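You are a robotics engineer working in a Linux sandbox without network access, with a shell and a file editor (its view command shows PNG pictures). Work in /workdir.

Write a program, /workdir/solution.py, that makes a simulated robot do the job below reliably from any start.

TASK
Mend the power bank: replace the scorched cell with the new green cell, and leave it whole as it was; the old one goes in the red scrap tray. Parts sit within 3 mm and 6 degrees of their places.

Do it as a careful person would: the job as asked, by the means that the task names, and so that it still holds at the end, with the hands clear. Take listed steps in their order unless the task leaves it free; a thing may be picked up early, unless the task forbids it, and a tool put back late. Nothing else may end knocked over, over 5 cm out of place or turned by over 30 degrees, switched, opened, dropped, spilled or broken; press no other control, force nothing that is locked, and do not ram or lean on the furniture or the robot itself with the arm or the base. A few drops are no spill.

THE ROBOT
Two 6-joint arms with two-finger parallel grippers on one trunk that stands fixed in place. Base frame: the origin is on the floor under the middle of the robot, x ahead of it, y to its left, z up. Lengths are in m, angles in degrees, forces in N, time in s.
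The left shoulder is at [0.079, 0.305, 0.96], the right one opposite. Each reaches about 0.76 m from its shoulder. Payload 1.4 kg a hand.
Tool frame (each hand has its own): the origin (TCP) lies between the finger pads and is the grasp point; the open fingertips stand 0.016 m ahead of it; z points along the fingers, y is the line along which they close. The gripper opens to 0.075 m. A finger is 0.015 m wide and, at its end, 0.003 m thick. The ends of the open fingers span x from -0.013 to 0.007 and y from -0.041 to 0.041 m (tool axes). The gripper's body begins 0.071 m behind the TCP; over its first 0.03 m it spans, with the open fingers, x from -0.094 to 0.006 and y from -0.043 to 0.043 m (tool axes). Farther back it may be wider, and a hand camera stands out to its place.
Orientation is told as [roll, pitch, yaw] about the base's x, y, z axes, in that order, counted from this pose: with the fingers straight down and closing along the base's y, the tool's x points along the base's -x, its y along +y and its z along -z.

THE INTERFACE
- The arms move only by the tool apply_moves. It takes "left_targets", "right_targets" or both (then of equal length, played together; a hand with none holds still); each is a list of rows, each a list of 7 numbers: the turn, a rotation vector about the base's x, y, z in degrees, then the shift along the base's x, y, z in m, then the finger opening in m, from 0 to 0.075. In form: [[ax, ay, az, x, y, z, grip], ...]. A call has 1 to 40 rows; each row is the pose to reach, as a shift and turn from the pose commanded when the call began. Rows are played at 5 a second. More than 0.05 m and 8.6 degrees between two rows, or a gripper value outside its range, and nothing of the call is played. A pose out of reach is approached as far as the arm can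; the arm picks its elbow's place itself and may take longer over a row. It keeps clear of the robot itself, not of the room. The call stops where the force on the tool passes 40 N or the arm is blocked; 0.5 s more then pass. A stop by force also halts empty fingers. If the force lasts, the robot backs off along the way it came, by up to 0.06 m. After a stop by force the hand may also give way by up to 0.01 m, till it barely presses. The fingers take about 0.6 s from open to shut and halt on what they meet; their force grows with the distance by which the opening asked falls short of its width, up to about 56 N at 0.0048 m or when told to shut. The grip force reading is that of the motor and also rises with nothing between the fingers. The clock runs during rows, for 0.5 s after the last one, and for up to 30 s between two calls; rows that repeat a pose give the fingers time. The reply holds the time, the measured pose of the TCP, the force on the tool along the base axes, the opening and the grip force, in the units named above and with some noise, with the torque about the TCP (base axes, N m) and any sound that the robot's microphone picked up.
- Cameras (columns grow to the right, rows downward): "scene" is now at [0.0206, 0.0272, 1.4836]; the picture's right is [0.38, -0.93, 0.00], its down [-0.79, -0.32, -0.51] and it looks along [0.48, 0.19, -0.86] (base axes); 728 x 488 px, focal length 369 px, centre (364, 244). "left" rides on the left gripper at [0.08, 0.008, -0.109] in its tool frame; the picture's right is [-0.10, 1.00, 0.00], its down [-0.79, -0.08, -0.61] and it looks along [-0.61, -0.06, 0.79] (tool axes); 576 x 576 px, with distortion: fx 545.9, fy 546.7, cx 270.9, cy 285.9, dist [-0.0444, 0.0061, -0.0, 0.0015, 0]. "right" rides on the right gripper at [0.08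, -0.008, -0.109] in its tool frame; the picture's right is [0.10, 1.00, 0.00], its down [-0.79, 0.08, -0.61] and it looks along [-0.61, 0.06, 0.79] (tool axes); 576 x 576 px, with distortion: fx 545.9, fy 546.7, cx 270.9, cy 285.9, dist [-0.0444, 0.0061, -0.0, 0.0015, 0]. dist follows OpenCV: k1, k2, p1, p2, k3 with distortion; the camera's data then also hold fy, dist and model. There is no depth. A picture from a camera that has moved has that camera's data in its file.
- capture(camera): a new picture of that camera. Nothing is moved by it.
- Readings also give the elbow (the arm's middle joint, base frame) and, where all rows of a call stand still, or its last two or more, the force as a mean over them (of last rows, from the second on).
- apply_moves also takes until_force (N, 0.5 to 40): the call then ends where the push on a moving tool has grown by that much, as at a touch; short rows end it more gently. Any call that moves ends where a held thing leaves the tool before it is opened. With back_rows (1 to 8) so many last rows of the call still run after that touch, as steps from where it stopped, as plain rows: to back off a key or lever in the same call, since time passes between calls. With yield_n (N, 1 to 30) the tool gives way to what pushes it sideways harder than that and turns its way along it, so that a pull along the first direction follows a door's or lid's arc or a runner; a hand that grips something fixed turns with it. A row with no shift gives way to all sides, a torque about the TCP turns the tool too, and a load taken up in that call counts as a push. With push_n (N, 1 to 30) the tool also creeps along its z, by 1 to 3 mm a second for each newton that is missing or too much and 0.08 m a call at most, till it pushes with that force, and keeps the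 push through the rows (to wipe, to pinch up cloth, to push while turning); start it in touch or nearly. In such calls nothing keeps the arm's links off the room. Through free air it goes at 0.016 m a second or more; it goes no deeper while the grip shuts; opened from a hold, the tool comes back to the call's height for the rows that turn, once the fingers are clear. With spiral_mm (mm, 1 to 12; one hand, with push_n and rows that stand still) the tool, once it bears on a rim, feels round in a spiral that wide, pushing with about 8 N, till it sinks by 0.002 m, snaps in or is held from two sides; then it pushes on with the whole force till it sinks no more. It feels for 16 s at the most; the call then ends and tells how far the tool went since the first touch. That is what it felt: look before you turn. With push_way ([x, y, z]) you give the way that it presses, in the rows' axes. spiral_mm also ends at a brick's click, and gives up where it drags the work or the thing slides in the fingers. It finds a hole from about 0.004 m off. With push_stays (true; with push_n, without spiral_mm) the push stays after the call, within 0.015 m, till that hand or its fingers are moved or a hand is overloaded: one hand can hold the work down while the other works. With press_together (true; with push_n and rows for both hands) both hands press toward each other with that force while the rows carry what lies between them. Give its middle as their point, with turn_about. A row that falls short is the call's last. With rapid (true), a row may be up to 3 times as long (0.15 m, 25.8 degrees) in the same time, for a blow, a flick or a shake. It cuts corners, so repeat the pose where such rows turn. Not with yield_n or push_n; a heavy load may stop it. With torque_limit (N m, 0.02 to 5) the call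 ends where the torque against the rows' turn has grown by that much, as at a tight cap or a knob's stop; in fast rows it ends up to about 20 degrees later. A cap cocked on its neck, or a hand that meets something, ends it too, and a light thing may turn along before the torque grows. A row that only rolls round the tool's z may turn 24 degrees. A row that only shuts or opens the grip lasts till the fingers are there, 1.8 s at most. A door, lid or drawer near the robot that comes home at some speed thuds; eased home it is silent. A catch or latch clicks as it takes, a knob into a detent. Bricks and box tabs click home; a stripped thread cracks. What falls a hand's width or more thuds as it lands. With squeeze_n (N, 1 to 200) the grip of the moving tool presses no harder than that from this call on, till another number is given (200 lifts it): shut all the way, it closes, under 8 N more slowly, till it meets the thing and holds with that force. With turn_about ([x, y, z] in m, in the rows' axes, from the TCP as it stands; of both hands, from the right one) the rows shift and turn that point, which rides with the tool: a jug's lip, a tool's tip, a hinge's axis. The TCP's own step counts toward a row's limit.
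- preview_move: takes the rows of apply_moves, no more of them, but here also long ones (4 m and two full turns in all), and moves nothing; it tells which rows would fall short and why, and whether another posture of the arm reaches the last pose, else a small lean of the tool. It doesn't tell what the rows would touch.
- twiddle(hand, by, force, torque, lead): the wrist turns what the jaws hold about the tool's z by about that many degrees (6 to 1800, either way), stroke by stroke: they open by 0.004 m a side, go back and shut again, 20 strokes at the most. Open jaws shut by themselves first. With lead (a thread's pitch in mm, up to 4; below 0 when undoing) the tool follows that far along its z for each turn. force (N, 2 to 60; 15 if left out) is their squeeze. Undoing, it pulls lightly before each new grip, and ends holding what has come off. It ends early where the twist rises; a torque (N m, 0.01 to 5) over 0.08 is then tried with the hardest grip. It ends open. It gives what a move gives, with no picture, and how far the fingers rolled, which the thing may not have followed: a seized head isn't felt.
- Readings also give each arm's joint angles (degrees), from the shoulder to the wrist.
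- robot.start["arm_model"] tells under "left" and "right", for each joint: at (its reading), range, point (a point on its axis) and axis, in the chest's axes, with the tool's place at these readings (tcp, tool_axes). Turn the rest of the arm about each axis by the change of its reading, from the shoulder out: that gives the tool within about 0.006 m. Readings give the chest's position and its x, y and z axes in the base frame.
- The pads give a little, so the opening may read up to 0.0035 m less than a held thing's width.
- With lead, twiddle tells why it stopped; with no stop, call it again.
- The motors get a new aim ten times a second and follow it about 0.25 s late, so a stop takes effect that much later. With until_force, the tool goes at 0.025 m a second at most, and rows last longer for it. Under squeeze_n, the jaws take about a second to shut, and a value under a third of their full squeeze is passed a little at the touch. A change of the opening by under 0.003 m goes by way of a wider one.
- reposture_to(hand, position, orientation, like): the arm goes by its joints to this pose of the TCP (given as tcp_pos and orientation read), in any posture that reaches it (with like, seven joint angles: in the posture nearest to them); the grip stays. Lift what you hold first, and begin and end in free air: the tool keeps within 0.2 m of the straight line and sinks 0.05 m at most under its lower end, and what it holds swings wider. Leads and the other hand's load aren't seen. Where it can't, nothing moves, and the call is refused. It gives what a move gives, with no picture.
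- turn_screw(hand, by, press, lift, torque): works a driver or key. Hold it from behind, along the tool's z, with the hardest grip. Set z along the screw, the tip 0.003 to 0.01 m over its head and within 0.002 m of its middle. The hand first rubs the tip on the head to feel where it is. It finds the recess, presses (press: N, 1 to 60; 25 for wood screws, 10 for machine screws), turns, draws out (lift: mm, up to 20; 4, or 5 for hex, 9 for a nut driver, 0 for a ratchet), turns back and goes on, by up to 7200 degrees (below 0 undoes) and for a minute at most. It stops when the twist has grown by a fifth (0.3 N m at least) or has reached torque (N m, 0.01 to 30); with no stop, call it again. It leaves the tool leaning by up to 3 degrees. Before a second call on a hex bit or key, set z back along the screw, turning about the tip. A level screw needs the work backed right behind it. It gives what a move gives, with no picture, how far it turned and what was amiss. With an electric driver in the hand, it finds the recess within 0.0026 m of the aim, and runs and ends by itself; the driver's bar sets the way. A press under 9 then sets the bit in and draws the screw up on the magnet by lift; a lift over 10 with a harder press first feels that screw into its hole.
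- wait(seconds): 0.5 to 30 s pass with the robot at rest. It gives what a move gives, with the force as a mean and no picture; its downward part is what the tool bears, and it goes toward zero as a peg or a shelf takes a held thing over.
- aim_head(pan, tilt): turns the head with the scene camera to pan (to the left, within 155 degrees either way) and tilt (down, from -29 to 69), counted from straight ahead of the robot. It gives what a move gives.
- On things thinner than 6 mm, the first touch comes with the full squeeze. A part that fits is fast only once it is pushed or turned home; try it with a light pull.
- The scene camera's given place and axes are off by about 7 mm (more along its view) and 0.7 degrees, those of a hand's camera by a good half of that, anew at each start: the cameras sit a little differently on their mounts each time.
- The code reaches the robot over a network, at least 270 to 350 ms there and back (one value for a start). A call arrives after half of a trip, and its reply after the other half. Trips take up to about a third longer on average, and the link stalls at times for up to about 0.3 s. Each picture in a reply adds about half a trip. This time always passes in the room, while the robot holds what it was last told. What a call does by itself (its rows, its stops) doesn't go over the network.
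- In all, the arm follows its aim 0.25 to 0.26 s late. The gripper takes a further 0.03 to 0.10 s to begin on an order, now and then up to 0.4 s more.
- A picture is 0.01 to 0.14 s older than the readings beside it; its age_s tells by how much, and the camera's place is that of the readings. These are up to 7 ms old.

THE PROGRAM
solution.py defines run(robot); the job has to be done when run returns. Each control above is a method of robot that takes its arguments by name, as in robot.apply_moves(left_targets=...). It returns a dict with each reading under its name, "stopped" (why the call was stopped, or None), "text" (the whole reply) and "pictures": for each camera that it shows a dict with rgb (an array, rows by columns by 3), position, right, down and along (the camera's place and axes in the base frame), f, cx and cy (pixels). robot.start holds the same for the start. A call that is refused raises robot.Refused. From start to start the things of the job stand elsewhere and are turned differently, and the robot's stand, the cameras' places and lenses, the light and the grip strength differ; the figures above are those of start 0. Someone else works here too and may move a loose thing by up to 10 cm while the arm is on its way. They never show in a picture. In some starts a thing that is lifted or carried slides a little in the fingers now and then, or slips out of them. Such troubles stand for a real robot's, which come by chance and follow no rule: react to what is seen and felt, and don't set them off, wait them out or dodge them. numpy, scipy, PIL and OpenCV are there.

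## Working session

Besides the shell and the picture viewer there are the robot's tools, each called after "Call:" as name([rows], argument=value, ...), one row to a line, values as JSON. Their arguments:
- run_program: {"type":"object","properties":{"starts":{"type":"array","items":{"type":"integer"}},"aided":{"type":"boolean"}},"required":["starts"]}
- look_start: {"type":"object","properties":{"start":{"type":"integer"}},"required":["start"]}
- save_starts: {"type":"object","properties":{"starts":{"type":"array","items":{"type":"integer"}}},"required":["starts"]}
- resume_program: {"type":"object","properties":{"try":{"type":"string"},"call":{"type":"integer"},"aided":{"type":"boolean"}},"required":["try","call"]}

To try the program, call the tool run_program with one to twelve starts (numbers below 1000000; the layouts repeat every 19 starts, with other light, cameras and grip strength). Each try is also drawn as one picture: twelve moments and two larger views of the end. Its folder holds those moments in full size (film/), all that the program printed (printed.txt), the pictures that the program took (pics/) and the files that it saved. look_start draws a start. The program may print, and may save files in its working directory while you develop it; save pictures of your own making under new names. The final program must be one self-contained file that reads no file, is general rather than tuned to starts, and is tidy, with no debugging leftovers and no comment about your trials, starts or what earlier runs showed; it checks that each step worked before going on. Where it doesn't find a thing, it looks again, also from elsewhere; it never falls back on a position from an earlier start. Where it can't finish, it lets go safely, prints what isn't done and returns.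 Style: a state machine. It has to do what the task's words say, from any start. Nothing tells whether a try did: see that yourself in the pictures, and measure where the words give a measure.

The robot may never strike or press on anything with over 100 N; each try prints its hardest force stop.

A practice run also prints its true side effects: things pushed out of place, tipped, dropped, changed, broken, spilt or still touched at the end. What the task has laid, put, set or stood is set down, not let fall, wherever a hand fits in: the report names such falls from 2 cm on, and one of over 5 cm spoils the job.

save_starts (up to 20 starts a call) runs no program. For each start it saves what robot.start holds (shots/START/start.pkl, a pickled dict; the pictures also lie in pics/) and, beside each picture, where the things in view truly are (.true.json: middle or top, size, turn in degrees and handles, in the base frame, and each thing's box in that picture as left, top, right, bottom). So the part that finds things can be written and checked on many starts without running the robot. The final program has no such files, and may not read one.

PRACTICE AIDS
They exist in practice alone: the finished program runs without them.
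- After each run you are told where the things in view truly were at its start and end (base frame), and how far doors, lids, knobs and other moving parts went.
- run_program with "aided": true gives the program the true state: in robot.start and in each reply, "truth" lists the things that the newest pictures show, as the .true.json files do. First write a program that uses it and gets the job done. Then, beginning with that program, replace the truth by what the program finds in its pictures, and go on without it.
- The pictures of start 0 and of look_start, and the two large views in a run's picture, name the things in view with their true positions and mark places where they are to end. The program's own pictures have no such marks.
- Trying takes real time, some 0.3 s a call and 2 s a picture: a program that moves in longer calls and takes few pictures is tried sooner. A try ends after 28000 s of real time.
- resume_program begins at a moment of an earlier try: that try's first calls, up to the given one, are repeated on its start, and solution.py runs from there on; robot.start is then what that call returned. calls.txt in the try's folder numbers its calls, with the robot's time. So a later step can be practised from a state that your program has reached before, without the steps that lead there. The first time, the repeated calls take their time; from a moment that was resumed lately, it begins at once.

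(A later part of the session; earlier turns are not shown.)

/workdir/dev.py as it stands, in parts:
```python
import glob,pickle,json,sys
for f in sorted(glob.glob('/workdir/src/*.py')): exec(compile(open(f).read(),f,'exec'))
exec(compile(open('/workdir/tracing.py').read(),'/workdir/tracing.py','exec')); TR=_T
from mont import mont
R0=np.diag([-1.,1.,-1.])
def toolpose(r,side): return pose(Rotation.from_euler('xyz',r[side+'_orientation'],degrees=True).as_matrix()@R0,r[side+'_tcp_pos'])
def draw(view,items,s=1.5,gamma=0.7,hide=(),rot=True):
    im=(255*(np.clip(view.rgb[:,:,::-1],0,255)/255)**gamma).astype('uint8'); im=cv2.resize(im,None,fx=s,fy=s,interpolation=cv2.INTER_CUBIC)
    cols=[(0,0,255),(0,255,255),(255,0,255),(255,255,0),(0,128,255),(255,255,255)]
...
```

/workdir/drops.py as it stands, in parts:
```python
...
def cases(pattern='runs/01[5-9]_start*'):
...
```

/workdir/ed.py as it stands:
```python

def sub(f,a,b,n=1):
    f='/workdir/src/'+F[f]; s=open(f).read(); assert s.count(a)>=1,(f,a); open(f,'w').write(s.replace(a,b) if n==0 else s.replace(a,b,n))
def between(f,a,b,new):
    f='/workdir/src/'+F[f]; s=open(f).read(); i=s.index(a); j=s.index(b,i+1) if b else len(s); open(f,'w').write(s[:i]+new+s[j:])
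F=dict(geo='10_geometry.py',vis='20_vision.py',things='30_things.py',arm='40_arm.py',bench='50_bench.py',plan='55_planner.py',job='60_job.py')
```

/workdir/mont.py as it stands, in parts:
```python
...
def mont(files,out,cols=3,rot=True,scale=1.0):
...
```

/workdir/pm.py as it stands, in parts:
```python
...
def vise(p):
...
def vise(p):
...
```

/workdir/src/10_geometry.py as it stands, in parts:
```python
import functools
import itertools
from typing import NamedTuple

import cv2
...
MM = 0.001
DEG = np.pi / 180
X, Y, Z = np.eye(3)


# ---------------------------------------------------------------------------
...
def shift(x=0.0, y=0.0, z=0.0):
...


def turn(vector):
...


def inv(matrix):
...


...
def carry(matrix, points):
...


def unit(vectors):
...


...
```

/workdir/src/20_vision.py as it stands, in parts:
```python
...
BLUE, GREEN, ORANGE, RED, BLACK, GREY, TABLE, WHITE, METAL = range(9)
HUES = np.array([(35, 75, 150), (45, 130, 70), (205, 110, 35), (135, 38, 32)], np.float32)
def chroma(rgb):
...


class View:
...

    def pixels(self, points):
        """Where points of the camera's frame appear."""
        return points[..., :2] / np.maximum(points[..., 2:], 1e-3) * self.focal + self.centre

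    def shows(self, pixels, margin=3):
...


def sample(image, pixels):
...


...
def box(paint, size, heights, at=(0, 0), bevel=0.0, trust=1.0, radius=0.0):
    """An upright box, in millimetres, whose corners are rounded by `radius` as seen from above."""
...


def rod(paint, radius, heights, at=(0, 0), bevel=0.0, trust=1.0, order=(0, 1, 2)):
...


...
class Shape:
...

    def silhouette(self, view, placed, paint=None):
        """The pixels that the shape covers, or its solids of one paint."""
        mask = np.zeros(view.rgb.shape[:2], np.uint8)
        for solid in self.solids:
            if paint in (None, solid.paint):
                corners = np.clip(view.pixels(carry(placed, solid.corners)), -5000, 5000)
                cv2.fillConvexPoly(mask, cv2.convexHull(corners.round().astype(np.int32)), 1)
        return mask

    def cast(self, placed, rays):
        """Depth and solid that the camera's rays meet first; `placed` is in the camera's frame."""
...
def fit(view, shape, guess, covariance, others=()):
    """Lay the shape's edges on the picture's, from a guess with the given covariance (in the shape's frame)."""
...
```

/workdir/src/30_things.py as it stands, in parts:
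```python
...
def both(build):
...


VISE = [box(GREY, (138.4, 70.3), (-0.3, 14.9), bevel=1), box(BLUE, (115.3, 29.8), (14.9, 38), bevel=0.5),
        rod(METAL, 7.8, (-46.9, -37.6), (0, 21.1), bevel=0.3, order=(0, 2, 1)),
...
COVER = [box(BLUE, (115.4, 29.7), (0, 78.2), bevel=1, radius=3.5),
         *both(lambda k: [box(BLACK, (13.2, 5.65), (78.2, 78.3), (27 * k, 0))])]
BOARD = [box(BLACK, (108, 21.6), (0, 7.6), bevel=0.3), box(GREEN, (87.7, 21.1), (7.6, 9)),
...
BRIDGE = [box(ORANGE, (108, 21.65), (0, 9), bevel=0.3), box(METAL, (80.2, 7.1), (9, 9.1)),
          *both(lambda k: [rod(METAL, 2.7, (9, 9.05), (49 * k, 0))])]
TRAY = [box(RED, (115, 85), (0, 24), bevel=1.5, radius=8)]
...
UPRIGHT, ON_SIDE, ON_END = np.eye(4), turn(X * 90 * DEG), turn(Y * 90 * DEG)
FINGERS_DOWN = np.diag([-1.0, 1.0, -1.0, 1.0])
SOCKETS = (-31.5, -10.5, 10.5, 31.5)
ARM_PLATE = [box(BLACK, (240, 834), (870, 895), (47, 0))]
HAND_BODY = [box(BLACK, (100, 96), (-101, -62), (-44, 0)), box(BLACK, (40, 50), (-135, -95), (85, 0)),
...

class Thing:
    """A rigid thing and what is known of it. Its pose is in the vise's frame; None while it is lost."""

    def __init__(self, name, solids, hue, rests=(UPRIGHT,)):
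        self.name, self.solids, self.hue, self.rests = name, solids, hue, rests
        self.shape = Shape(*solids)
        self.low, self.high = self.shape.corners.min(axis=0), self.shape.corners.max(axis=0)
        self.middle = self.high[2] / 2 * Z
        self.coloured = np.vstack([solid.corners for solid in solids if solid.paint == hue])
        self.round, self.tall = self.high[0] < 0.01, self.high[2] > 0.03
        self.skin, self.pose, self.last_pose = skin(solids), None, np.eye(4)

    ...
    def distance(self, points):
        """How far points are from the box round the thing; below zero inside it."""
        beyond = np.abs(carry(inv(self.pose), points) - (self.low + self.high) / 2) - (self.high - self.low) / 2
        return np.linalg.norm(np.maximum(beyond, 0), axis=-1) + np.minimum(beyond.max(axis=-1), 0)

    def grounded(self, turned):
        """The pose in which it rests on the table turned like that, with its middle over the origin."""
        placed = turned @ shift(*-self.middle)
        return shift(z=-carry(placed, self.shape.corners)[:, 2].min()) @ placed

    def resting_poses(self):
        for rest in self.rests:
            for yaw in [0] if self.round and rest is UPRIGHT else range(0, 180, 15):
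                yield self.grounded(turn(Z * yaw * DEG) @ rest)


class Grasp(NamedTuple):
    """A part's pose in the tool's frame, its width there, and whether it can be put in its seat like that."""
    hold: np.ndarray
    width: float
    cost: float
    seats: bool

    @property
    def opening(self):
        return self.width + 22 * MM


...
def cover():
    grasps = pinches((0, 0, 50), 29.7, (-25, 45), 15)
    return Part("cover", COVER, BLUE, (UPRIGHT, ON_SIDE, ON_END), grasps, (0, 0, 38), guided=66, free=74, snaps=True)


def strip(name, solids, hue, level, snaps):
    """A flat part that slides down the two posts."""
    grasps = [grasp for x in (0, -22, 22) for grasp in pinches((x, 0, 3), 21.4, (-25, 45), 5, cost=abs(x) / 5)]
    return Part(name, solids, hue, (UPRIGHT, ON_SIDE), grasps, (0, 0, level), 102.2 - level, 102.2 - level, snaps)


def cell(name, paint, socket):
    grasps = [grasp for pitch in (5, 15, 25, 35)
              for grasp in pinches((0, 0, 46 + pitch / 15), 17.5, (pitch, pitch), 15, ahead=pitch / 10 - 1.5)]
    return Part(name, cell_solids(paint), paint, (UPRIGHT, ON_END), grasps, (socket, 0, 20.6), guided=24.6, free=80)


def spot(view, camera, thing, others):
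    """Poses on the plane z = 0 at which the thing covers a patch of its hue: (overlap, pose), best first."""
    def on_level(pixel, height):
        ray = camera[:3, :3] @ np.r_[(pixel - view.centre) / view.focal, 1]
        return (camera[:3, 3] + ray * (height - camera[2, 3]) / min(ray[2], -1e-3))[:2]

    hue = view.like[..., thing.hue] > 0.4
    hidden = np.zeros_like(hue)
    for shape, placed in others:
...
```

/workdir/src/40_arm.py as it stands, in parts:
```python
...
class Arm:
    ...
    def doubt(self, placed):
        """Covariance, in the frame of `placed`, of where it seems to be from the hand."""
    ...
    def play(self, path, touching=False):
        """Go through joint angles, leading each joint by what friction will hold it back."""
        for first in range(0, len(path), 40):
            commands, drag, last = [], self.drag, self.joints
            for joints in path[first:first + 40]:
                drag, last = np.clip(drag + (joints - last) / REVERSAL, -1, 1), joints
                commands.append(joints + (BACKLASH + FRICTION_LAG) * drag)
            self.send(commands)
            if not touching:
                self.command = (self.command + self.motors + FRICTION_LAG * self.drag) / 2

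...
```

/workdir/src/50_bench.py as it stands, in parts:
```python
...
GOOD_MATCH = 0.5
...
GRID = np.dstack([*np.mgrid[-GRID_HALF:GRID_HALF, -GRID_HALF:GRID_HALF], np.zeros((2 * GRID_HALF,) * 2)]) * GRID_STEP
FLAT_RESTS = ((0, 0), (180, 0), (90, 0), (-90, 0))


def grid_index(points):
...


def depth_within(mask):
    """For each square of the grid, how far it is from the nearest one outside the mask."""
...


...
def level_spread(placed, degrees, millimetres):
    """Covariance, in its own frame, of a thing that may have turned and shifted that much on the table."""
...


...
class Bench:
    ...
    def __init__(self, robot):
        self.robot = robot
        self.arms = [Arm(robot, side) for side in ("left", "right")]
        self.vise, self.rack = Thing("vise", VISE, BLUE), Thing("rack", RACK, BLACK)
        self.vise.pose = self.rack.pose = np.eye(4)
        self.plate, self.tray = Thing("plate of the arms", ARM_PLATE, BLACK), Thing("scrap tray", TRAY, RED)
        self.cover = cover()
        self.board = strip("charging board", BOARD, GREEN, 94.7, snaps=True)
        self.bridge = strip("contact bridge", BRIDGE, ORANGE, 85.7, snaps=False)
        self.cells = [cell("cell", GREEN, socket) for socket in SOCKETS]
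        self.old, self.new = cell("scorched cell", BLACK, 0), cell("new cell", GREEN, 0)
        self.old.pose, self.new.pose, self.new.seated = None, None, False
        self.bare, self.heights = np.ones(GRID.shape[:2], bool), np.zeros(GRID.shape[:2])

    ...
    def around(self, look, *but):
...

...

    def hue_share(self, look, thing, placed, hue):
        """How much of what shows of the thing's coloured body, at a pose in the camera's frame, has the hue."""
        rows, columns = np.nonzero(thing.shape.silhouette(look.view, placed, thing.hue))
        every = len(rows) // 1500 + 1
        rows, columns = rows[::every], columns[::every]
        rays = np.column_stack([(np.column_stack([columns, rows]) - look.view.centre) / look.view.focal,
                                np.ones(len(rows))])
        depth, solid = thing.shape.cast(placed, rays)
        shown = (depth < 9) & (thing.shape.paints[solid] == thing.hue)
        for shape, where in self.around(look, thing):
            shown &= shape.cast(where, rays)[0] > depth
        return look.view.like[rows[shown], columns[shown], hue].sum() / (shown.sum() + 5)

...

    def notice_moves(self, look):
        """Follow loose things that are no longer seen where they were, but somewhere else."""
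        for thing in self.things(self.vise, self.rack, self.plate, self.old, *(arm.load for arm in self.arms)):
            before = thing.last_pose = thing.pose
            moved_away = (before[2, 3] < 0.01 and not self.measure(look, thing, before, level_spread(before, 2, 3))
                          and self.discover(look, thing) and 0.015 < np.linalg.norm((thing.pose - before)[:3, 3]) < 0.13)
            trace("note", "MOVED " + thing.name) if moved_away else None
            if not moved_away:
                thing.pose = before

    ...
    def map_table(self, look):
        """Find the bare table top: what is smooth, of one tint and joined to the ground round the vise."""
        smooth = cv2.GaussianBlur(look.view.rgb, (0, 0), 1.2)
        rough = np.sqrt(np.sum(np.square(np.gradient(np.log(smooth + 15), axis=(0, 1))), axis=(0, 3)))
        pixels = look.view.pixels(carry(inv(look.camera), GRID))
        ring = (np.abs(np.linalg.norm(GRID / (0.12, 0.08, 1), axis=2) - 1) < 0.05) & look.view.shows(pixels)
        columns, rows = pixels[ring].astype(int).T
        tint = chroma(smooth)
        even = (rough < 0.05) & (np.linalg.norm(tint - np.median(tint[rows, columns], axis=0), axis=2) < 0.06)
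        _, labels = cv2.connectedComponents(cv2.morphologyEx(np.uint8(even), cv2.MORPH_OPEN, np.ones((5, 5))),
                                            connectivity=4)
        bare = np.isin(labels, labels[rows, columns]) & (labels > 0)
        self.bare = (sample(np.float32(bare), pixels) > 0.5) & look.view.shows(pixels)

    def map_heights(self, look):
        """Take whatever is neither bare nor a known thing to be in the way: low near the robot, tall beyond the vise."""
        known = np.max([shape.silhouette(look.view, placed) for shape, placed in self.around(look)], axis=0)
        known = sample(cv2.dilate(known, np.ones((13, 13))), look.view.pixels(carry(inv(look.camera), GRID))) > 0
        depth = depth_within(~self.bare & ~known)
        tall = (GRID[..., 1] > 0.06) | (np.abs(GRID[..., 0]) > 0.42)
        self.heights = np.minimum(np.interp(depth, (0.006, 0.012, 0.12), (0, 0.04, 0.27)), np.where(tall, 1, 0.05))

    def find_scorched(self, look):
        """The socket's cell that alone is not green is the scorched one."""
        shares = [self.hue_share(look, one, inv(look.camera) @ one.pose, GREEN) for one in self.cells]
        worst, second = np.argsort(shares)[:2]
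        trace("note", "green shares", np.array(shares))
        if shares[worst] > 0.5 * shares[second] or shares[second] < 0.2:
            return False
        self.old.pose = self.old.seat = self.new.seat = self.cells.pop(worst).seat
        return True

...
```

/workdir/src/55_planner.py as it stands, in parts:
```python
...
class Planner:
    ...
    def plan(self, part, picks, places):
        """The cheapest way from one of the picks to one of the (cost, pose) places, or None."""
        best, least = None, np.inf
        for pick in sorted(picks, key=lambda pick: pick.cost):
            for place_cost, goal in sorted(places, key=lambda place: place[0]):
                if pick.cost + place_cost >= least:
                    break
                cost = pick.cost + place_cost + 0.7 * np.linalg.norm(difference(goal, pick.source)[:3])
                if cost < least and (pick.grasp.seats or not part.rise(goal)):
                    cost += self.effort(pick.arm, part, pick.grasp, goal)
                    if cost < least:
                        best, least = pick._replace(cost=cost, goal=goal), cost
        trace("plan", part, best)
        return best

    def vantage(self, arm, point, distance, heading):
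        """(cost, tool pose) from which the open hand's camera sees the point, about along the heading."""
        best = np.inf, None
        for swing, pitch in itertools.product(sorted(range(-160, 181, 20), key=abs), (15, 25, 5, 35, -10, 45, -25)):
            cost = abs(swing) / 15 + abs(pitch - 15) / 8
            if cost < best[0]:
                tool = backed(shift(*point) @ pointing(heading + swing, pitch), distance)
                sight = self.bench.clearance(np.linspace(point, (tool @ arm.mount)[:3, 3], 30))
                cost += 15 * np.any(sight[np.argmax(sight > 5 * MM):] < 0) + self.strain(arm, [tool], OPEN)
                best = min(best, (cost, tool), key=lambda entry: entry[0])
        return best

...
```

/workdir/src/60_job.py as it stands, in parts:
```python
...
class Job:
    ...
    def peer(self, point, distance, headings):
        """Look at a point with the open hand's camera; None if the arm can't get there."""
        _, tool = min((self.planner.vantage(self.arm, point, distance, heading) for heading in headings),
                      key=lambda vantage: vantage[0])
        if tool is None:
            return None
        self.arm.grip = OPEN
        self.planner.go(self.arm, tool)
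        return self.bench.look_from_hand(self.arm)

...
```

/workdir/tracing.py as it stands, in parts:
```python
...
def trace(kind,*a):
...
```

View /workdir/v/d_cover.jpg

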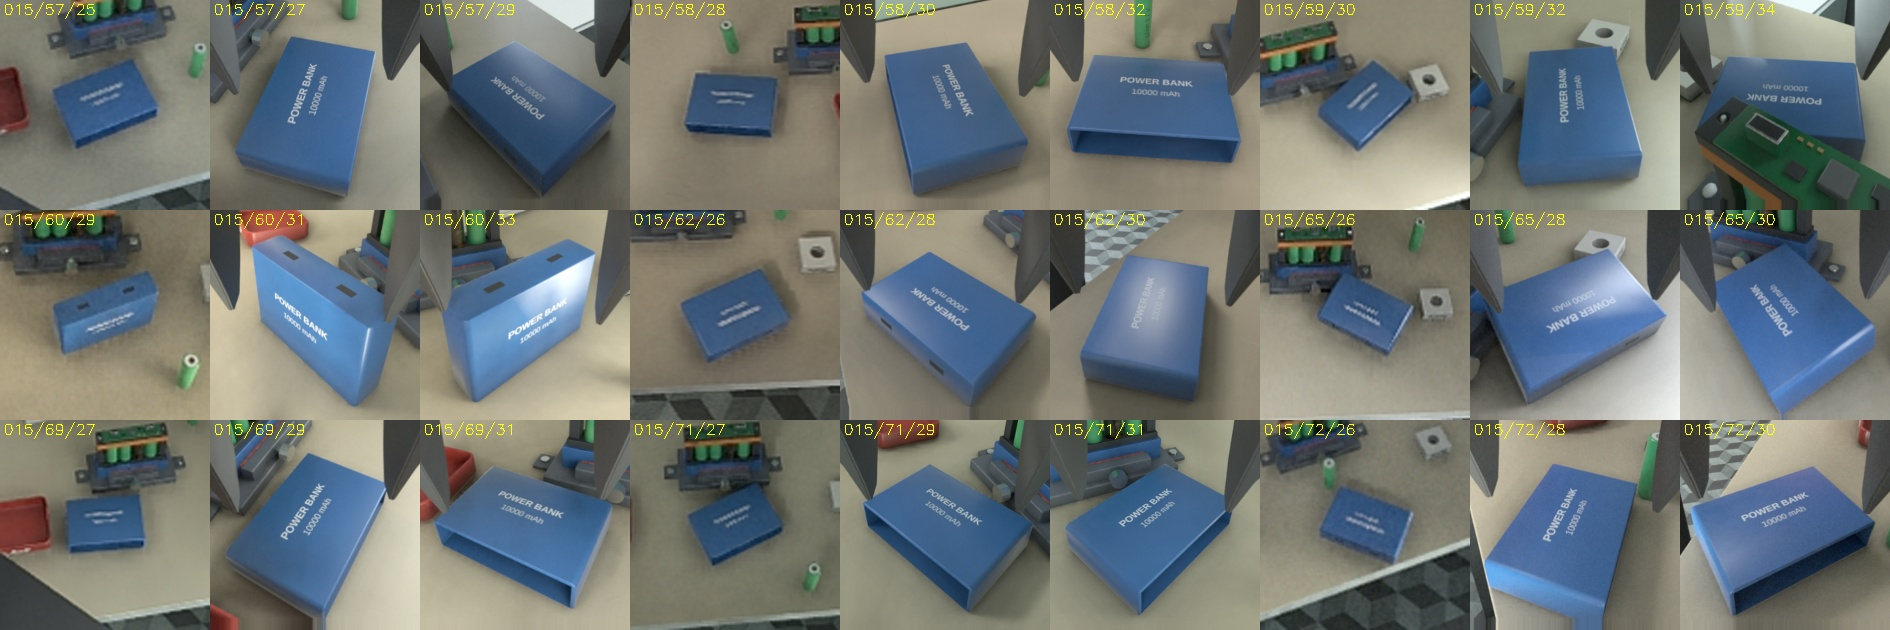

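View /workdir/v/d_bridge.jpg

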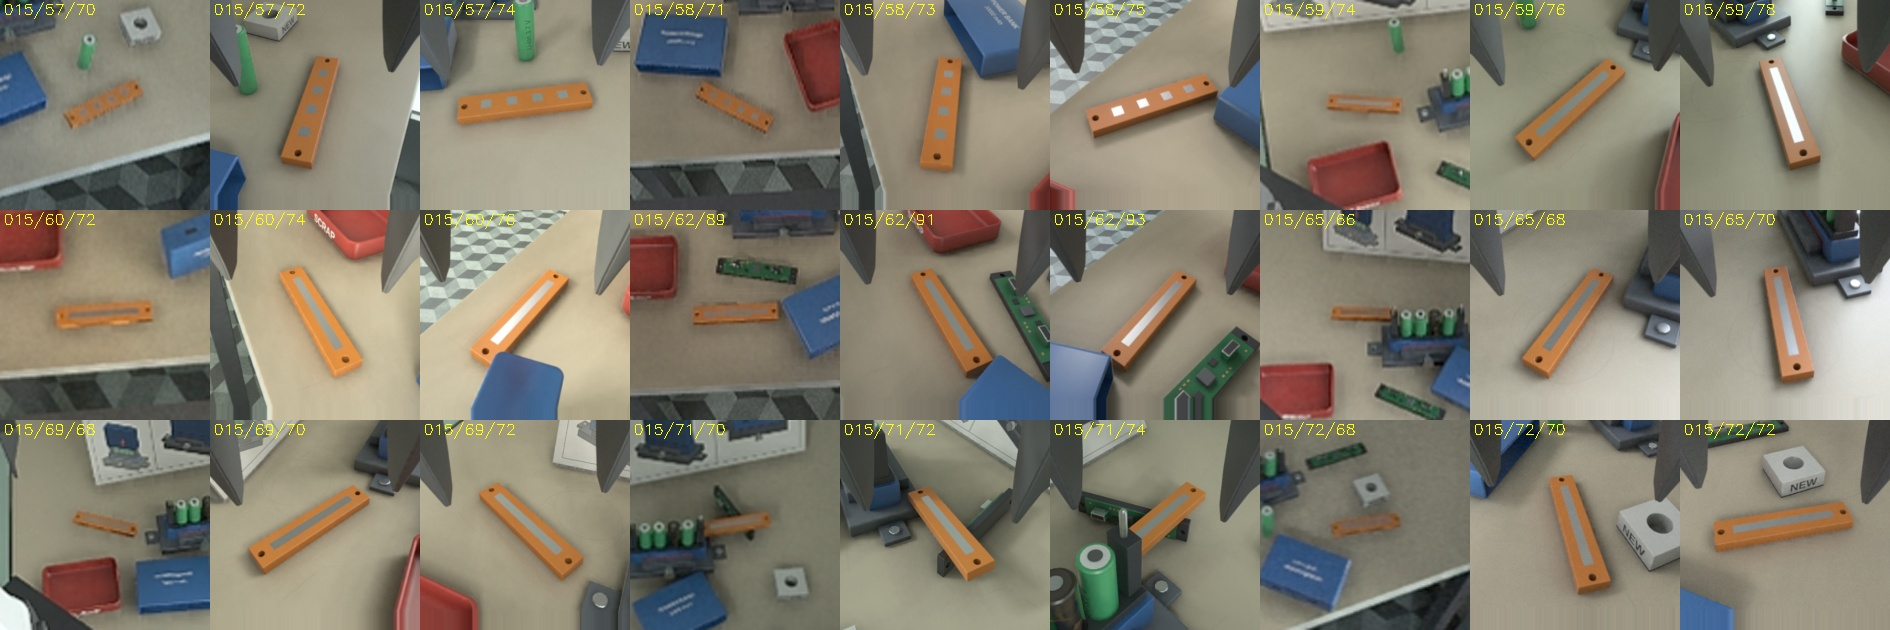

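View /workdir/v/d_cell.jpg

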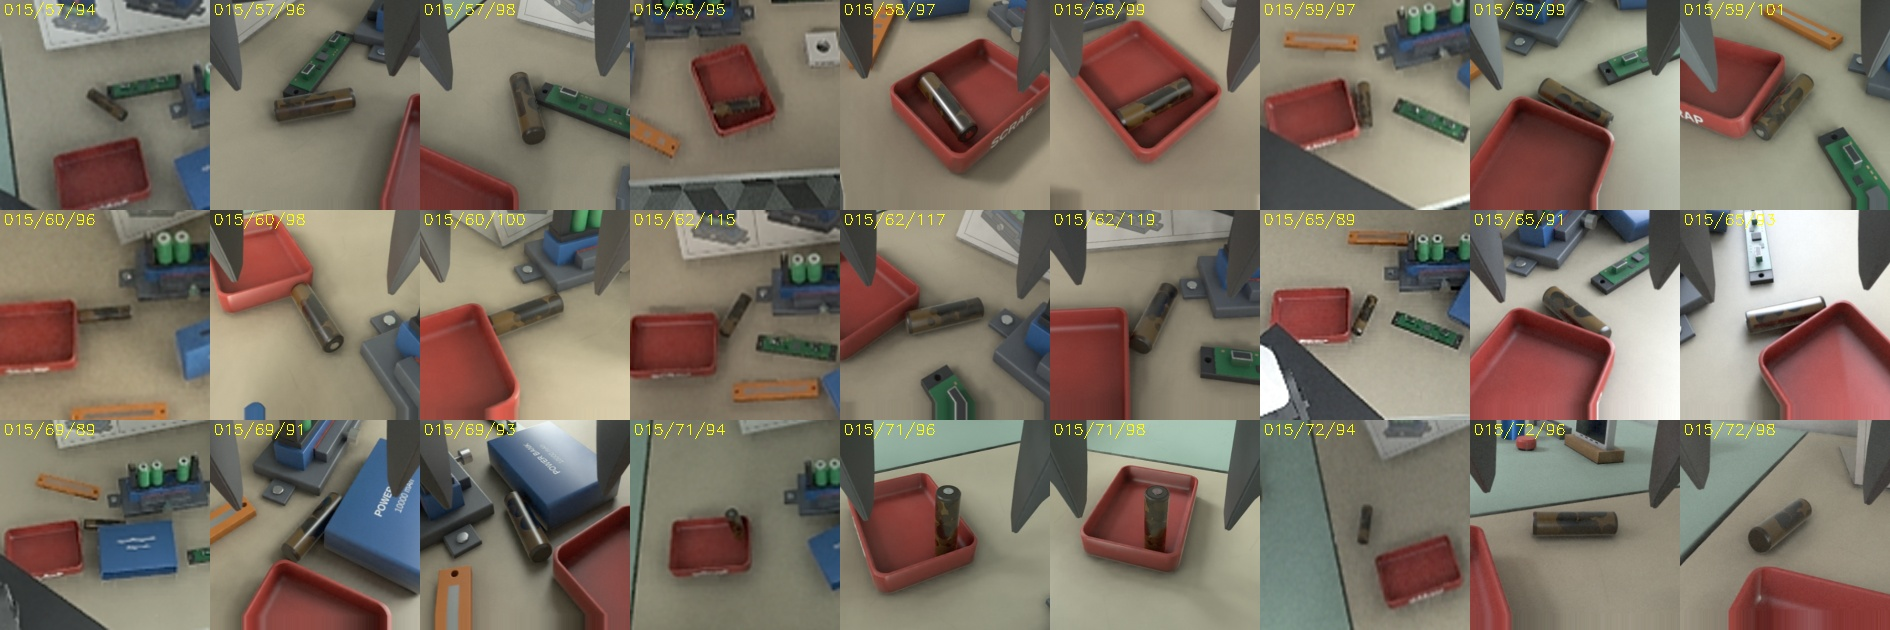

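```bash
cd /workdir && cp -r src old/src_ctx4 && cat > /tmp/p1.py <<'EOF'
from ed import *
# --- vision
sub('vis','''    def pixels(self, points):''','''    def patches(self, paint):
        """The pixels of a hue or, for black, those that are of none and much darker than what is round them."""
        if paint != BLACK:
            return self.like[..., paint] > 0.4
        red = cv2.GaussianBlur(self.rgb[..., 0], (0, 0), 0.8)
        ground = cv2.medianBlur(np.uint8(red), 2 * int(self.focal[0] / 5) + 1)
        return (red < 0.62 * ground) & (self.like[..., [BLUE, GREEN, RED]].max(axis=2) < 0.5)

    def pixels(self, points):''')
sub('vis','''    def silhouette(self, view, placed, paint=None):
        """The pixels that the shape covers, or its solids of one paint."""''','''    def silhouette(self, view, placed, paints=range(METAL + 1)):
        """The pixels that the shape's solids of these paints cover."""''')
sub('vis','if paint in (None, solid.paint):','if solid.paint in paints:')
# --- things
sub('things','''         *both(lambda k: [box(BLACK, (13.2, 5.65), (78.2, 78.3), (27 * k, 0))])]''','''         *both(lambda k: [box(BLACK, (13.2, 5.65), (78.2, 78.3), (27 * k, 0)),
                          box(WHITE, (56, 0.1), (45, 51), (0, 14.85 * k), trust=0)])]''')
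between('things','          *both(lambda k: [rod(METAL, 2.7, (9, 9.05)','FINGERS_DOWN =','''          *[box(METAL, (8, 8), (-0.1, 0), (socket, 0)) for socket in SOCKETS],
          *both(lambda k: [rod(METAL, 2.7, heights, (49 * k, 0)) for heights in ((9, 9.05), (-0.05, 0))])]
TRAY = [box(RED, (114, 84), (0, 4), radius=8, trust=0),
        *both(lambda k: [box(RED, (105, 3.5), (0, 24), (0, 40.75 * k), bevel=1),
                         box(RED, (3.5, 75), (0, 24), (55.75 * k, 0), bevel=1)])]
TRAY_FLOOR = 4 * MM
UPRIGHT, OVERTURNED = np.eye(4), turn(X * np.pi)
ON_SIDES, ON_ENDS = (both(lambda k: [turn(axis * k * 90 * DEG)]) for axis in (X, Y))
''')
sub('things','SOCKETS = (-31.5, -10.5, 10.5, 31.5)\n','')
sub('things','VISE = [','SOCKETS = (-31.5, -10.5, 10.5, 31.5)\nVISE = [')
sub('things','''class Thing:''','''def box_distance(points, low, high):
    """How far points are from a box; below zero inside it."""
    beyond = np.maximum(low - points, points - high)
    return np.linalg.norm(np.maximum(beyond, 0), axis=-1) + np.minimum(beyond.max(axis=-1), 0)


class Thing:''')
sub('things','''        self.middle = self.high[2] / 2 * Z''','''        self.boxes = [np.array([bound(solid.corners, axis=0) for solid in solids]) for bound in (np.min, np.max)]
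        self.middle = self.high[2] / 2 * Z''')
between('things','''        """How far points are from the box round''','''    def grounded''','''        """How far points are from the box round the thing or, near it, from those round its solids."""
        points = carry(inv(self.pose), points)
        distance = box_distance(points, self.low, self.high)
        near = distance < 0.02
        distance[near] = box_distance(points[near][:, None], *self.boxes).min(axis=1, initial=0.02)
        return distance

''')
between('things','''    def resting_poses''','''class Grasp''','''
''')
sub('things','(UPRIGHT, ON_SIDE, ON_END)','(UPRIGHT, OVERTURNED, *ON_SIDES, *ON_ENDS)')
sub('things','(UPRIGHT, ON_SIDE)','(UPRIGHT, OVERTURNED, *ON_SIDES)')
sub('things','(UPRIGHT, ON_END)','(UPRIGHT, OVERTURNED, *ON_ENDS)')
between('things','def spot(',None,'''def spot(view, camera, thing, others, allowed=lambda point: True):
    """Ways for the thing to rest on the plane z = 0 and cover a patch of its hue: (overlap, pose), best first."""
    def on_level(pixel, height):
        ray = camera[:3, :3] @ np.r_[(pixel - view.centre) / view.focal, 1]
        return (camera[:3, 3] + ray * (height - camera[2, 3]) / min(ray[2], -1e-3))[:2]

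    def lay_over(patch, centre, rest):
        height = carry(rest, thing.middle)[2]
        placed = inv(camera) @ shift(*on_level(centre, height)) @ rest
        if not 0.05 < placed[2, 3] < 1.3:
            return 0, None
        outline = view.pixels(carry(placed, thing.coloured))
        corner = outline.min(axis=0).round()
        size = np.minimum(np.ptp(outline, axis=0).astype(int) + 2, 600)
        stencil = cv2.fillConvexPoly(np.zeros(size[::-1], np.float32),
                                     cv2.convexHull((outline - corner).round().astype(np.int32)), 1)
        if not 0.1 < patch.sum() / stencil.sum() < 2.5:
            return 0, None
        window = (tuple(size + size // 2 * 2), tuple(corner + (size - 1) / 2 + 1))
        shared, unseen = (cv2.matchTemplate(cv2.getRectSubPix(mask, *window), stencil, cv2.TM_CCORR)
                          for mask in (patch, hidden))
        _, overlap, _, offset = cv2.minMaxLoc(shared / (stencil.sum() - 0.85 * unseen + patch.sum() - shared))
        return overlap, shift(*on_level(centre + offset - size // 2, height)) @ rest

    hue = view.patches(thing.hue)
    hidden = np.zeros_like(hue)
    for shape, placed in others:
        hidden |= shape.silhouette(view, placed) > 0
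        alike = shape.silhouette(view, placed, (BLUE, GREEN, BLACK, GREY) if thing.hue == BLACK else (thing.hue,))
        hue &= cv2.dilate(alike, np.ones((5, 5))) == 0
    count, labels, boxes, centres = cv2.connectedComponentsWithStats(cv2.dilate(np.uint8(hue), np.ones((3, 3))))
    hidden = np.pad(np.float32(hidden & (labels == 0)), 1, constant_values=1)
    largest = [label for label in 1 + np.argsort(-boxes[1:count, cv2.CC_STAT_AREA])
               if allowed(on_level(centres[label], thing.middle[2]))]
    found = []
    for label, rest in itertools.product(largest[:12], thing.rests):
        patch = np.pad(np.float32(labels == label), 1)
        yaws = [0] if thing.round and abs(rest[2, 2]) > 0.5 else range(0, 180, 15)
        found.append(max((lay_over(patch, centres[label], thing.grounded(turn(Z * yaw * DEG) @ rest)) for yaw in yaws),
                         key=first))
    return sorted((entry for entry in found if entry[0] > 0.2), key=first, reverse=True)
''')
sub('geo','import itertools\n','import itertools\nimport operator\n')
sub('geo','X, Y, Z = np.eye(3)\n','X, Y, Z = np.eye(3)\nfirst = operator.itemgetter(0)\n')
sub('arm','for first in range(0, len(path), 40):','for begin in range(0, len(path), 40):')
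sub('arm','path[first:first + 40]','path[begin:begin + 40]')
for k,a in(('plan','key=lambda entry: entry[0]'),('plan','key=lambda pick: pick.cost'),('plan','key=lambda place: place[0]'),('job','key=lambda vantage: vantage[0]')): sub(k,a,'key=first',0)
# --- bench
sub('bench','FLAT_RESTS = ((0, 0), (180, 0), (90, 0), (-90, 0))\n','')
sub('bench','''        self.bare, self.heights = np.ones(GRID.shape[:2], bool), np.zeros(GRID.shape[:2])''','''        self.bare = self.table = np.ones(GRID.shape[:2], bool)
        self.heights = np.zeros(GRID.shape[:2])''')
between('bench','    def hue_share(','    def notice_moves','''    def showing(self, look, thing, placed):
        """Some pixels at which the thing would show at a pose in the camera's frame, and its paint at each."""
        rows, columns = np.nonzero(thing.shape.silhouette(look.view, placed))
        pixels = np.random.default_rng(0).permutation(np.column_stack([columns, rows]))[:4000]
        rays = np.column_stack([(pixels - look.view.centre) / look.view.focal, np.ones(len(pixels))])
        depth, solid = thing.shape.cast(placed, rays)
        shown = depth < 9
        for shape, where in self.around(look, thing):
            shown &= shape.cast(where, rays)[0] > depth
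        return (pixels[shown, 1], pixels[shown, 0]), thing.shape.paints[solid[shown]]

    def hue_share(self, look, thing, placed):
        """How much of what should show the thing's hue does so."""
        pixels, paints = self.showing(look, thing, placed)
        return look.view.like[pixels][paints == thing.hue, thing.hue].sum() / (np.sum(paints == thing.hue) + 5)

    def markings(self, look, thing, placed):
        """How well the thing's label, contacts and the like fall on pixels that lack its hue, from -1 to 1."""
        pixels, paints = self.showing(look, thing, placed)
        if thing.hue == BLACK or len(set(paints)) < 2:
            return 0
        colour = chroma(cv2.GaussianBlur(look.view.rgb, (0, 0), 0.8)) @ chroma(HUES[thing.hue])
        width = int(0.02 * look.view.focal[0] / placed[2, 3])
        lack = (cv2.dilate(colour, np.ones((width, width))) - colour)[pixels]
        marked = paints != thing.hue
        return unit(lack - lack.mean()) @ unit(marked - marked.mean())

    def fit_thing(self, look, thing, guess, covariance):
        """Fit the thing near the guess; without its hue it does not match at all."""
        found = fit(look.view, thing.shape, inv(look.camera) @ guess, covariance + look.doubt(guess),
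                    self.around(look, thing))
        return found if thing.hue == BLACK or self.hue_share(look, thing, found.pose) > 0.1 else found._replace(match=0)

    def measure(self, look, thing, guess, covariance):
        """If the thing is near the guess, take the pose in which it is seen."""
        found = self.fit_thing(look, thing, guess, covariance)
        trace("measure", self, thing, look, guess, found, found.match > GOOD_MATCH)
        if found.match > GOOD_MATCH:
            thing.pose = look.camera @ found.pose
        return found.match > GOOD_MATCH

    def discover(self, look, thing):
        """Look for the thing anywhere on the table and any way up."""
        sightings = []
        for overlap, placed in spot(look.view, look.camera, thing, self.around(look, thing),
                                    lambda point: self.table[grid_index(point)])[:8]:
            found = self.fit_thing(look, thing, placed, level_spread(placed, 8, 4))
            as_before = placed[2, :3] @ thing.last_pose[2, :3] > 0.7
            marks = self.markings(look, thing, found.pose)
            sightings.append((found.match + 0.5 * overlap + 0.5 * marks + 0.1 * as_before, found, overlap, marks))
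        return sightings

''')
between('bench','''        self.bare = (sample(np.float32(bare)''','''        tall = (GRID''','''        self.bare = (sample(np.float32(bare), pixels) > 0.5) & look.view.shows(pixels)
        self.table = depth_within(~self.bare & ~self.covered(look)) < 0.06

    def covered(self, look):
        """The squares of the grid that known things hide."""
        known = np.max([shape.silhouette(look.view, placed) for shape, placed in self.around(look)], axis=0)
        return sample(cv2.dilate(known, np.ones((13, 13))), look.view.pixels(carry(inv(look.camera), GRID))) > 0

    def map_heights(self, look):
        """Take whatever is neither bare nor a known thing to be in the way: low near the robot, tall beyond the vise."""
        depth = depth_within(~self.bare & ~self.covered(look))
''')
sub('bench','inv(look.camera) @ one.pose, GREEN)','inv(look.camera) @ one.pose)')
EOF
python /tmp/p1.py 2>&1 || PYTHONPATH=. python /tmp/p1.py
cat > t8.py <<'EOF'
from drops import *
import time
def up(T): i=np.abs(T[2,:3]).argmax(); return '+-'[int(T[2,i]<0)]+'xyz'[i]
for b,look,t,e in cases():
    if sys.argv[1] not in t.name: continue
    b.table=depth_within(~b.bare)<.06; t0=time.time()
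    S=sorted(b.discover(look,t),key=first,reverse=True)
    print(e['id'][4:],e['cam'][0],e['true'][2],'%.1fs'%(time.time()-t0),*['| %s m%.2f o%.2f k%.2f e%d'%(up(look.camera@f.pose),f.match,o,k,np.linalg.norm(carry(look.camera@f.pose,t.middle)-e['true'][0])/MM) for s,f,o,k in S[:3]])
EOF
export OMP_NUM_THREADS=1 OPENBLAS_NUM_THREADS=1; (python t8.py cover > /tmp/a.txt 2>&1 &  python t8.py bridge > /tmp/b.txt 2>&1; wait); cat /tmp/a.txt /tmp/b.txt | sed 's/0\././g'
```

```text
57/25 s 90 .8s | -y m.92 o.91 k.26 e3 | +y m.90 o.91 k-.08 e3 | -z m.49 o.74 k.04 e32
57/27 l 90 3.4s | -y m.83 o.83 k.46 e1 | +y m.83 o.83 k-.08 e1 | -x m.55 o.75 k-.08 e58
57/29 l 90 3.2s | -y m.66 o.70 k.33 e1 | +y m.66 o.69 k-.02 e1 | +z m.27 o.64 k-.04 e34
58/28 s 90 .8s | -y m.95 o.90 k.22 e3 | +y m.94 o.90 k-.10 e3 | +x m.52 o.76 k-.01 e49
58/30 r 90 3.2s | -y m.78 o.77 k.34 e1 | +y m.77 o.77 k-.10 e1 | -x m.33 o.65 k.11 e79
58/32 r 90 3.2s | +y m.87 o.83 k.28 e1 | -y m.73 o.83 k-.09 e1 | +z m.38 o.72 k-.11 e33
59/30 s 90 .8s | -y m.92 o.94 k.33 e1 | +y m.93 o.93 k-.06 e1 | +z m.36 o.70 k-.07 e26
59/32 l 90 3.4s | -y m.88 o.82 k.55 e1 | +y m.87 o.82 k-.09 e1 | +z m.24 o.65 k.04 e44
59/34 l 90 2.8s | -y m.90 o.81 k.50 e1 | +y m.89 o.81 k-.02 e1 | +z m.36 o.71 k-.00 e44
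60/29 s 0 .8s | +z m.89 o.93 k.22 e1 | -z m.91 o.93 k.05 e1 | +x m.55 o.67 k.04 e24
60/31 r 0 2.8s | +z m.92 o.89 k.57 e1 | -z m.92 o.89 k-.04 e1 | +x m.36 o.71 k-.05 e33
60/33 r 0 2.6s | +z m.84 o.72 k.33 e0 | -z m.81 o.72 k-.09 e0 | -x m.38 o.60 k.02 e25
62/26 s 90 .7s | +y m.83 o.90 k.32 e0 | -y m.83 o.90 k-.07 e1 | -x m.46 o.71 k.08 e46
62/28 r 90 2.9s | +y m.67 o.78 k.33 e0 | -y m.66 o.78 k-.11 e0 | +z m.30 o.68 k-.03 e34
62/30 r 90 2.8s | +y m.82 o.43 k.12 e2 | -y m.56 o.43 k-.02 e18 | -z m.48 o.36 k.00 e70
65/26 s 102 .7s | -y m.85 o.93 k.02 e12 | +y m.88 o.93 k-.12 e11 | +z m.52 o.86 k.09 e17
65/28 l 102 3.2s | +y m.64 o.74 k-.00 e12 | -y m.54 o.74 k.04 e12 | +z m.31 o.65 k.01 e23
65/30 l 102 3.3s | +z m.35 o.77 k.05 e26 | +y m.37 o.93 k-.07 e10 | -y m.33 o.93 k-.05 e10
69/27 s 90 .7s | -y m.94 o.93 k.26 e2 | +y m.92 o.93 k-.08 e1 | -x m.73 o.74 k-.06 e50
69/29 l 90 3.4s | -y m.81 o.85 k.35 e1 | +y m.77 o.85 k-.10 e1 | +z m.25 o.68 k.14 e30
69/31 l 90 4.0s | -y m.71 o.88 k.25 e4 | +y m.61 o.88 k-.10 e4 | -z m.53 o.86 k-.01 e30
71/27 s 90 .8s | -y m.94 o.91 k.35 e2 | +y m.96 o.91 k-.08 e1 | -x m.57 o.69 k-.09 e45
71/29 r 90 3.0s | -y m.85 o.85 k.19 e1 | +y m.73 o.85 k-.11 e1 | +z m.41 o.75 k.02 e34
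71/31 r 90 3.2s | -y m.84 o.87 k.37 e1 | +y m.74 o.87 k-.11 e1 | -z m.47 o.74 k-.02 e39
72/26 s 90 .7s | -y m.91 o.94 k.29 e2 | +y m.92 o.94 k-.03 e2 | -x m.77 o.75 k-.01 e52
72/28 r 90 3.7s | -y m.88 o.84 k.52 e4 | +y m.89 o.84 k-.08 e5 | +x m.60 o.75 k-.01 e90
72/30 r 90 4.0s | -y m.90 o.84 k.27 e4 | +y m.80 o.84 k-.09 e4 | -z m.58 o.74 k.07 e26
57/70 s 180 .4s | -z m.85 o.84 k.36 e1 | +z m.72 o.86 k.09 e1 | -y m.64 o.61 k-.01 e7
57/72 l 180 1.3s | -z m.88 o.77 k.68 e1 | +z m.63 o.77 k.33 e1 | -y m.37 o.50 k-.01 e12
57/74 l 180 1.1s | -z m.91 o.82 k.75 e1 | +z m.67 o.83 k.38 e1 | -y m.50 o.80 k-.17 e10
58/71 s 180 .4s | -z m.83 o.72 k.57 e2 | +z m.72 o.72 k.29 e2 | +y m.69 o.49 k.36 e7
58/73 r 180 2.5s | -z m.92 o.90 k.76 e0 | +z m.63 o.90 k.41 e1 | +y m.63 o.47 k.00 e8
58/75 r 180 1.5s | -z m.91 o.89 k.60 e1 | +z m.68 o.89 k.36 e1 | -y m.43 o.81 k-.09 e16
59/74 s 0 .4s | +z m.68 o.79 k.68 e1 | -z m.65 o.79 k.30 e1 | +y m.68 o.72 k-.23 e9
59/76 l 0 2.4s | +z m.89 o.65 k.85 e0 | -z m.68 o.66 k.46 e1 | +y m.30 o.51 k.06 e6
59/78 l 0 2.2s | -y m.36 o.49 k.25 e87 | +y m.27 o.49 k.19 e87 | +z m.23 o.31 k.18 e70
60/72 s 0 .5s | +z m.84 o.68 k.73 e0 | +y m.80 o.57 k.45 e7 | -z m.74 o.68 k.38 e0
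60/74 r 0 1.6s | +z m.90 o.94 k.85 e1 | -z m.70 o.94 k.46 e2 | -y m.30 o.64 k.05 e6
60/76 r 0 2.1s | +z m.89 o.77 k.62 e2 | -z m.67 o.77 k.31 e2 | +z m.28 o.75 k-.07 e126
62/89 s 0 .4s | +z m.80 o.77 k.66 e1 | -z m.71 o.77 k.33 e2 | +y m.72 o.60 k.26 e12
62/91 r 0 1.3s | +z m.91 o.89 k.80 e1 | -z m.69 o.89 k.44 e0 | -y m.43 o.61 k-.19 e8
62/93 r 0 2.3s | +z m.86 o.77 k.68 e1 | -z m.65 o.77 k.33 e1 | +y m.30 o.55 k.07 e8
65/66 s 0 .3s | +z m.62 o.78 k.18 e2 | -z m.59 o.78 k.13 e3 | +y m.68 o.74 k-.20 e8
65/68 l 0 1.3s | +z m.91 o.67 k.80 e1 | -z m.71 o.67 k.40 e1 | -y m.30 o.51 k.02 e6
65/70 l 0 1.3s | +z m.91 o.59 k.67 e0 | -z m.71 o.59 k.32 e0 | -y m.38 o.38 k.23 e7
69/68 s 0 .4s | +z m.59 o.78 k.35 e1 | -z m.63 o.78 k.17 e0 | +y m.64 o.71 k-.02 e7
69/70 l 0 2.4s | +z m.90 o.74 k.79 e1 | -z m.73 o.74 k.43 e0 | -y m.35 o.56 k.55 e130
69/72 l 0 2.6s | +z m.92 o.69 k.84 e0 | -z m.71 o.69 k.47 e0 | +z m.14 o.84 k.24 e90
71/70 s 7 .4s | +z m.65 o.70 k.60 e25 | +y m.68 o.62 k.18 e16 | -z m.57 o.71 k.30 e26
71/72 r 7 1.6s | +z m.47 o.71 k.75 e25 | -z m.39 o.71 k.38 e27 | +y m.43 o.58 k.36 e17
71/74 r 7 1.0s | +z m.43 o.67 k.78 e37 | +y m.51 o.56 k.52 e22 | -z m.41 o.67 k.54 e37
72/68 s 0 .4s | +z m.65 o.84 k.35 e1 | -z m.64 o.84 k.23 e1 | +y m.65 o.67 k-.20 e9
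72/70 r 0 1.4s | +z m.91 o.66 k.84 e0 | -z m.68 o.66 k.46 e1 | +y m.29 o.43 k.28 e13
72/72 r 0 1.4s | +z m.92 o.74 k.84 e0 | -z m.75 o.74 k.44 e0 | +y m.50 o.71 k-.17 e13
```

```bash
cd /workdir && export OMP_NUM_THREADS=1 OPENBLAS_NUM_THREADS=1; sed -i 's/S\[:3\]/S[:2]/' t8.py; (python t8.py board > /tmp/a.txt 2>&1 &  python t8.py cell > /tmp/b.txt 2>&1; wait); paste /tmp/a.txt /tmp/b.txt | sed 's/0\././g; s/ k.00//g'
```

```text
57/47 s 0 .5s | +z m.72 o.78 k.59 e4 | +y m.61 o.73 k.48 e6	57/94 s 90 .8s | -x m.93 o.73 e2 | +x m.87 o.73 e2
57/49 l 0 1.3s | +z m.88 o.69 k.58 e1 | +y m.30 o.47 k.28 e6	57/96 l 90 1.1s | +x m.88 o.78 e0 | -x m.87 o.78 e0
57/51 l 0 1.2s | +z m.36 o.47 k-.04 e56 | +y m.33 o.33 k.05 e49	57/98 l 90 1.0s | -x m.80 o.65 e1 | +x m.66 o.65 e1
58/48 s 0 .4s | +z m.73 o.81 k.34 e4 | +y m.61 o.75 k.14 e3	58/95 s 90 .6s | -x m.74 o.90 e5 | +x m.69 o.90 e4
58/50 r 0 1.1s | +z m.89 o.72 k.65 e1 | +y m.29 o.51 k.18 e10	58/97 r 90 1.6s | +x m.66 o.84 e5 | -x m.61 o.84 e7
58/52 r 0 1.6s | +z m.80 o.70 k.51 e1 | +z m.84 o.34 k.06 e385	58/99 r 90 .8s | -x m.72 o.85 e4 | +x m.70 o.85 e4
59/51 s 0 .4s | +z m.79 o.78 k.52 e3 | -y m.58 o.52 k.45 e6	59/97 s 90 .7s | -x m.69 o.77 e0 | +x m.72 o.66 e654
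59/53 l 0 1.6s | +z m.90 o.75 k.58 e0 | -y m.43 o.58 k.27 e6	59/99 l 90 .6s | -x m.78 o.58 e0 | +x m.74 o.58 e0
59/55 l 0 1.3s | +z m.91 o.83 k.78 e0 | -y m.30 o.33 k.25 e9	59/101 l 90 1.4s | -x m.75 o.51 e0 | +x m.70 o.51 e0
60/53 s 0 .5s | +z m.75 o.72 k.41 e4 | +y m.61 o.72 k.43 e7	60/96 s 90 .7s | +x m.95 o.77 e0 | -x m.95 o.77 e0
60/55 r 0 1.2s | +z m.84 o.66 k.67 e1 | +y m.40 o.61 k.26 e7	60/98 r 90 1.1s | +x m.70 o.80 e1 | -x m.68 o.80 e1
60/57 r 0 1.2s | +z m.82 o.57 k.22 e1 | -y m.39 o.22 k.10 e13	60/100 r 90 .9s | -x m.55 o.57 e30 | +x m.53 o.57 e30
62/49 s 0 .5s | +z m.74 o.71 k.42 e2 | -y m.60 o.58 k.47 e5	62/115 s 90 .6s | -x m.93 o.63 e0 | +x m.91 o.64 e1
62/51 r 0 1.1s | +z m.89 o.67 k.44 e0 | +y m.45 o.35 k.24 e7	62/117 r 90 1.0s | -x m.79 o.61 e0 | +x m.77 o.61 e2
62/53 r 0 1.3s | +z m.85 o.73 k.82 e0 | -y m.33 o.69 k.36 e6	62/119 r 90 .6s | -x m.73 o.63 e0 | +x m.63 o.63 e1
65/46 s 0 .4s | +z m.77 o.80 k.43 e3 | -y m.60 o.59 k.28 e3	65/89 s 90 .6s | +x m.90 o.80 e735 | +x m.92 o.74 e1
65/48 l 0 1.8s | +z m.90 o.74 k.67 e0 | -y m.31 o.55 k.34 e7	65/91 l 90 1.1s | -x m.89 o.67 e0 | +x m.82 o.67 e0
65/50 l 0 .1s	65/93 l 90 1.4s | -x m.92 o.70 e1 | +x m.77 o.70 e1
69/49 s 0 .4s | +z m.80 o.82 k.48 e2 | +y m.65 o.64 k.38 e6	69/89 s 90 .6s | -x m.68 o.53 e330 | -z m.60 o.67 e41
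69/51 l 0 1.3s | +z m.84 o.75 k.67 e1 | +y m.40 o.49 k.47 e5	69/91 l 90 .7s | -x m.76 o.58 e460 | -x m.82 o.44 e447
69/53 l 0 1.4s | +z m.86 o.77 k.83 e1 | +y m.32 o.68 k.30 e5	69/93 l 90 1.4s | +x m.66 o.56 e49 | +x m.55 o.65 e9
71/48 s 90 .3s | +y m.00 o.22 k.12 e17 | -y m.00 o.22 k.07 e15	71/94 s 0 .5s | +x m.71 o.61 e439 | -x m.68 o.61 e439
71/50 r 90 .3s	71/96 r 0 1.0s | +z m.64 o.86 e6 | -z m.69 o.86 e5
71/52 r 90 .1s	71/98 r 0 .6s | +x m.69 o.21 e129 | -x m.68 o.21 e129
72/49 s 0 .4s | +z m.66 o.82 k.35 e3 | +y m.61 o.74 k.25 e3	72/94 s 90 .7s | -x m.98 o.88 e0 | +x m.93 o.89 e0
72/51 r 0 1.2s | +z m.88 o.73 k.60 e0 | -y m.44 o.50 k.24 e14	72/96 r 90 1.1s | +x m.94 o.83 e4 | -x m.93 o.83 e3
72/53 r 0 1.4s | +z m.87 o.79 k.77 e0 | +y m.35 o.71 k.31 e7	72/98 r 90 .4s | -x m.56 o.26 e177 | +x m.47 o.26 e173
```

```bash
cd /workdir && export OMP_NUM_THREADS=1 OPENBLAS_NUM_THREADS=1; cat > t9.py <<'EOF'
from drops import *
ims=[]
for b,look,t,e in cases():
    if e['id'][4:] not in sys.argv: continue
    im=(255*(np.clip(look.view.rgb[:,:,::-1],0,255)/255)**.75).astype('uint8').copy()
    cv2.drawContours(im,cv2.findContours(np.uint8(look.view.patches(t.hue)),cv2.RETR_LIST,cv2.CHAIN_APPROX_NONE)[0],-1,(255,0,255),1)
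    p=look.view.pixels(carry(inv(look.camera),e['true'][0])); cv2.circle(im,tuple(p.astype(int)),3,(0,255,255),-1)
    im=im[::-1,::-1].copy() if e['cam']!='scene' else im[:,76:-76].copy()
    cv2.putText(im,e['id'],(3,24),0,.8,(0,255,255),2); ims.append(im)
mont(ims,'v/a.jpg',4,False,.75)
EOF
python t9.py 59/78 57/51 65/50 71/50 60/100 69/89 69/91 69/93 71/94 71/98 72/98 65/89
```

```text
(no output)
```

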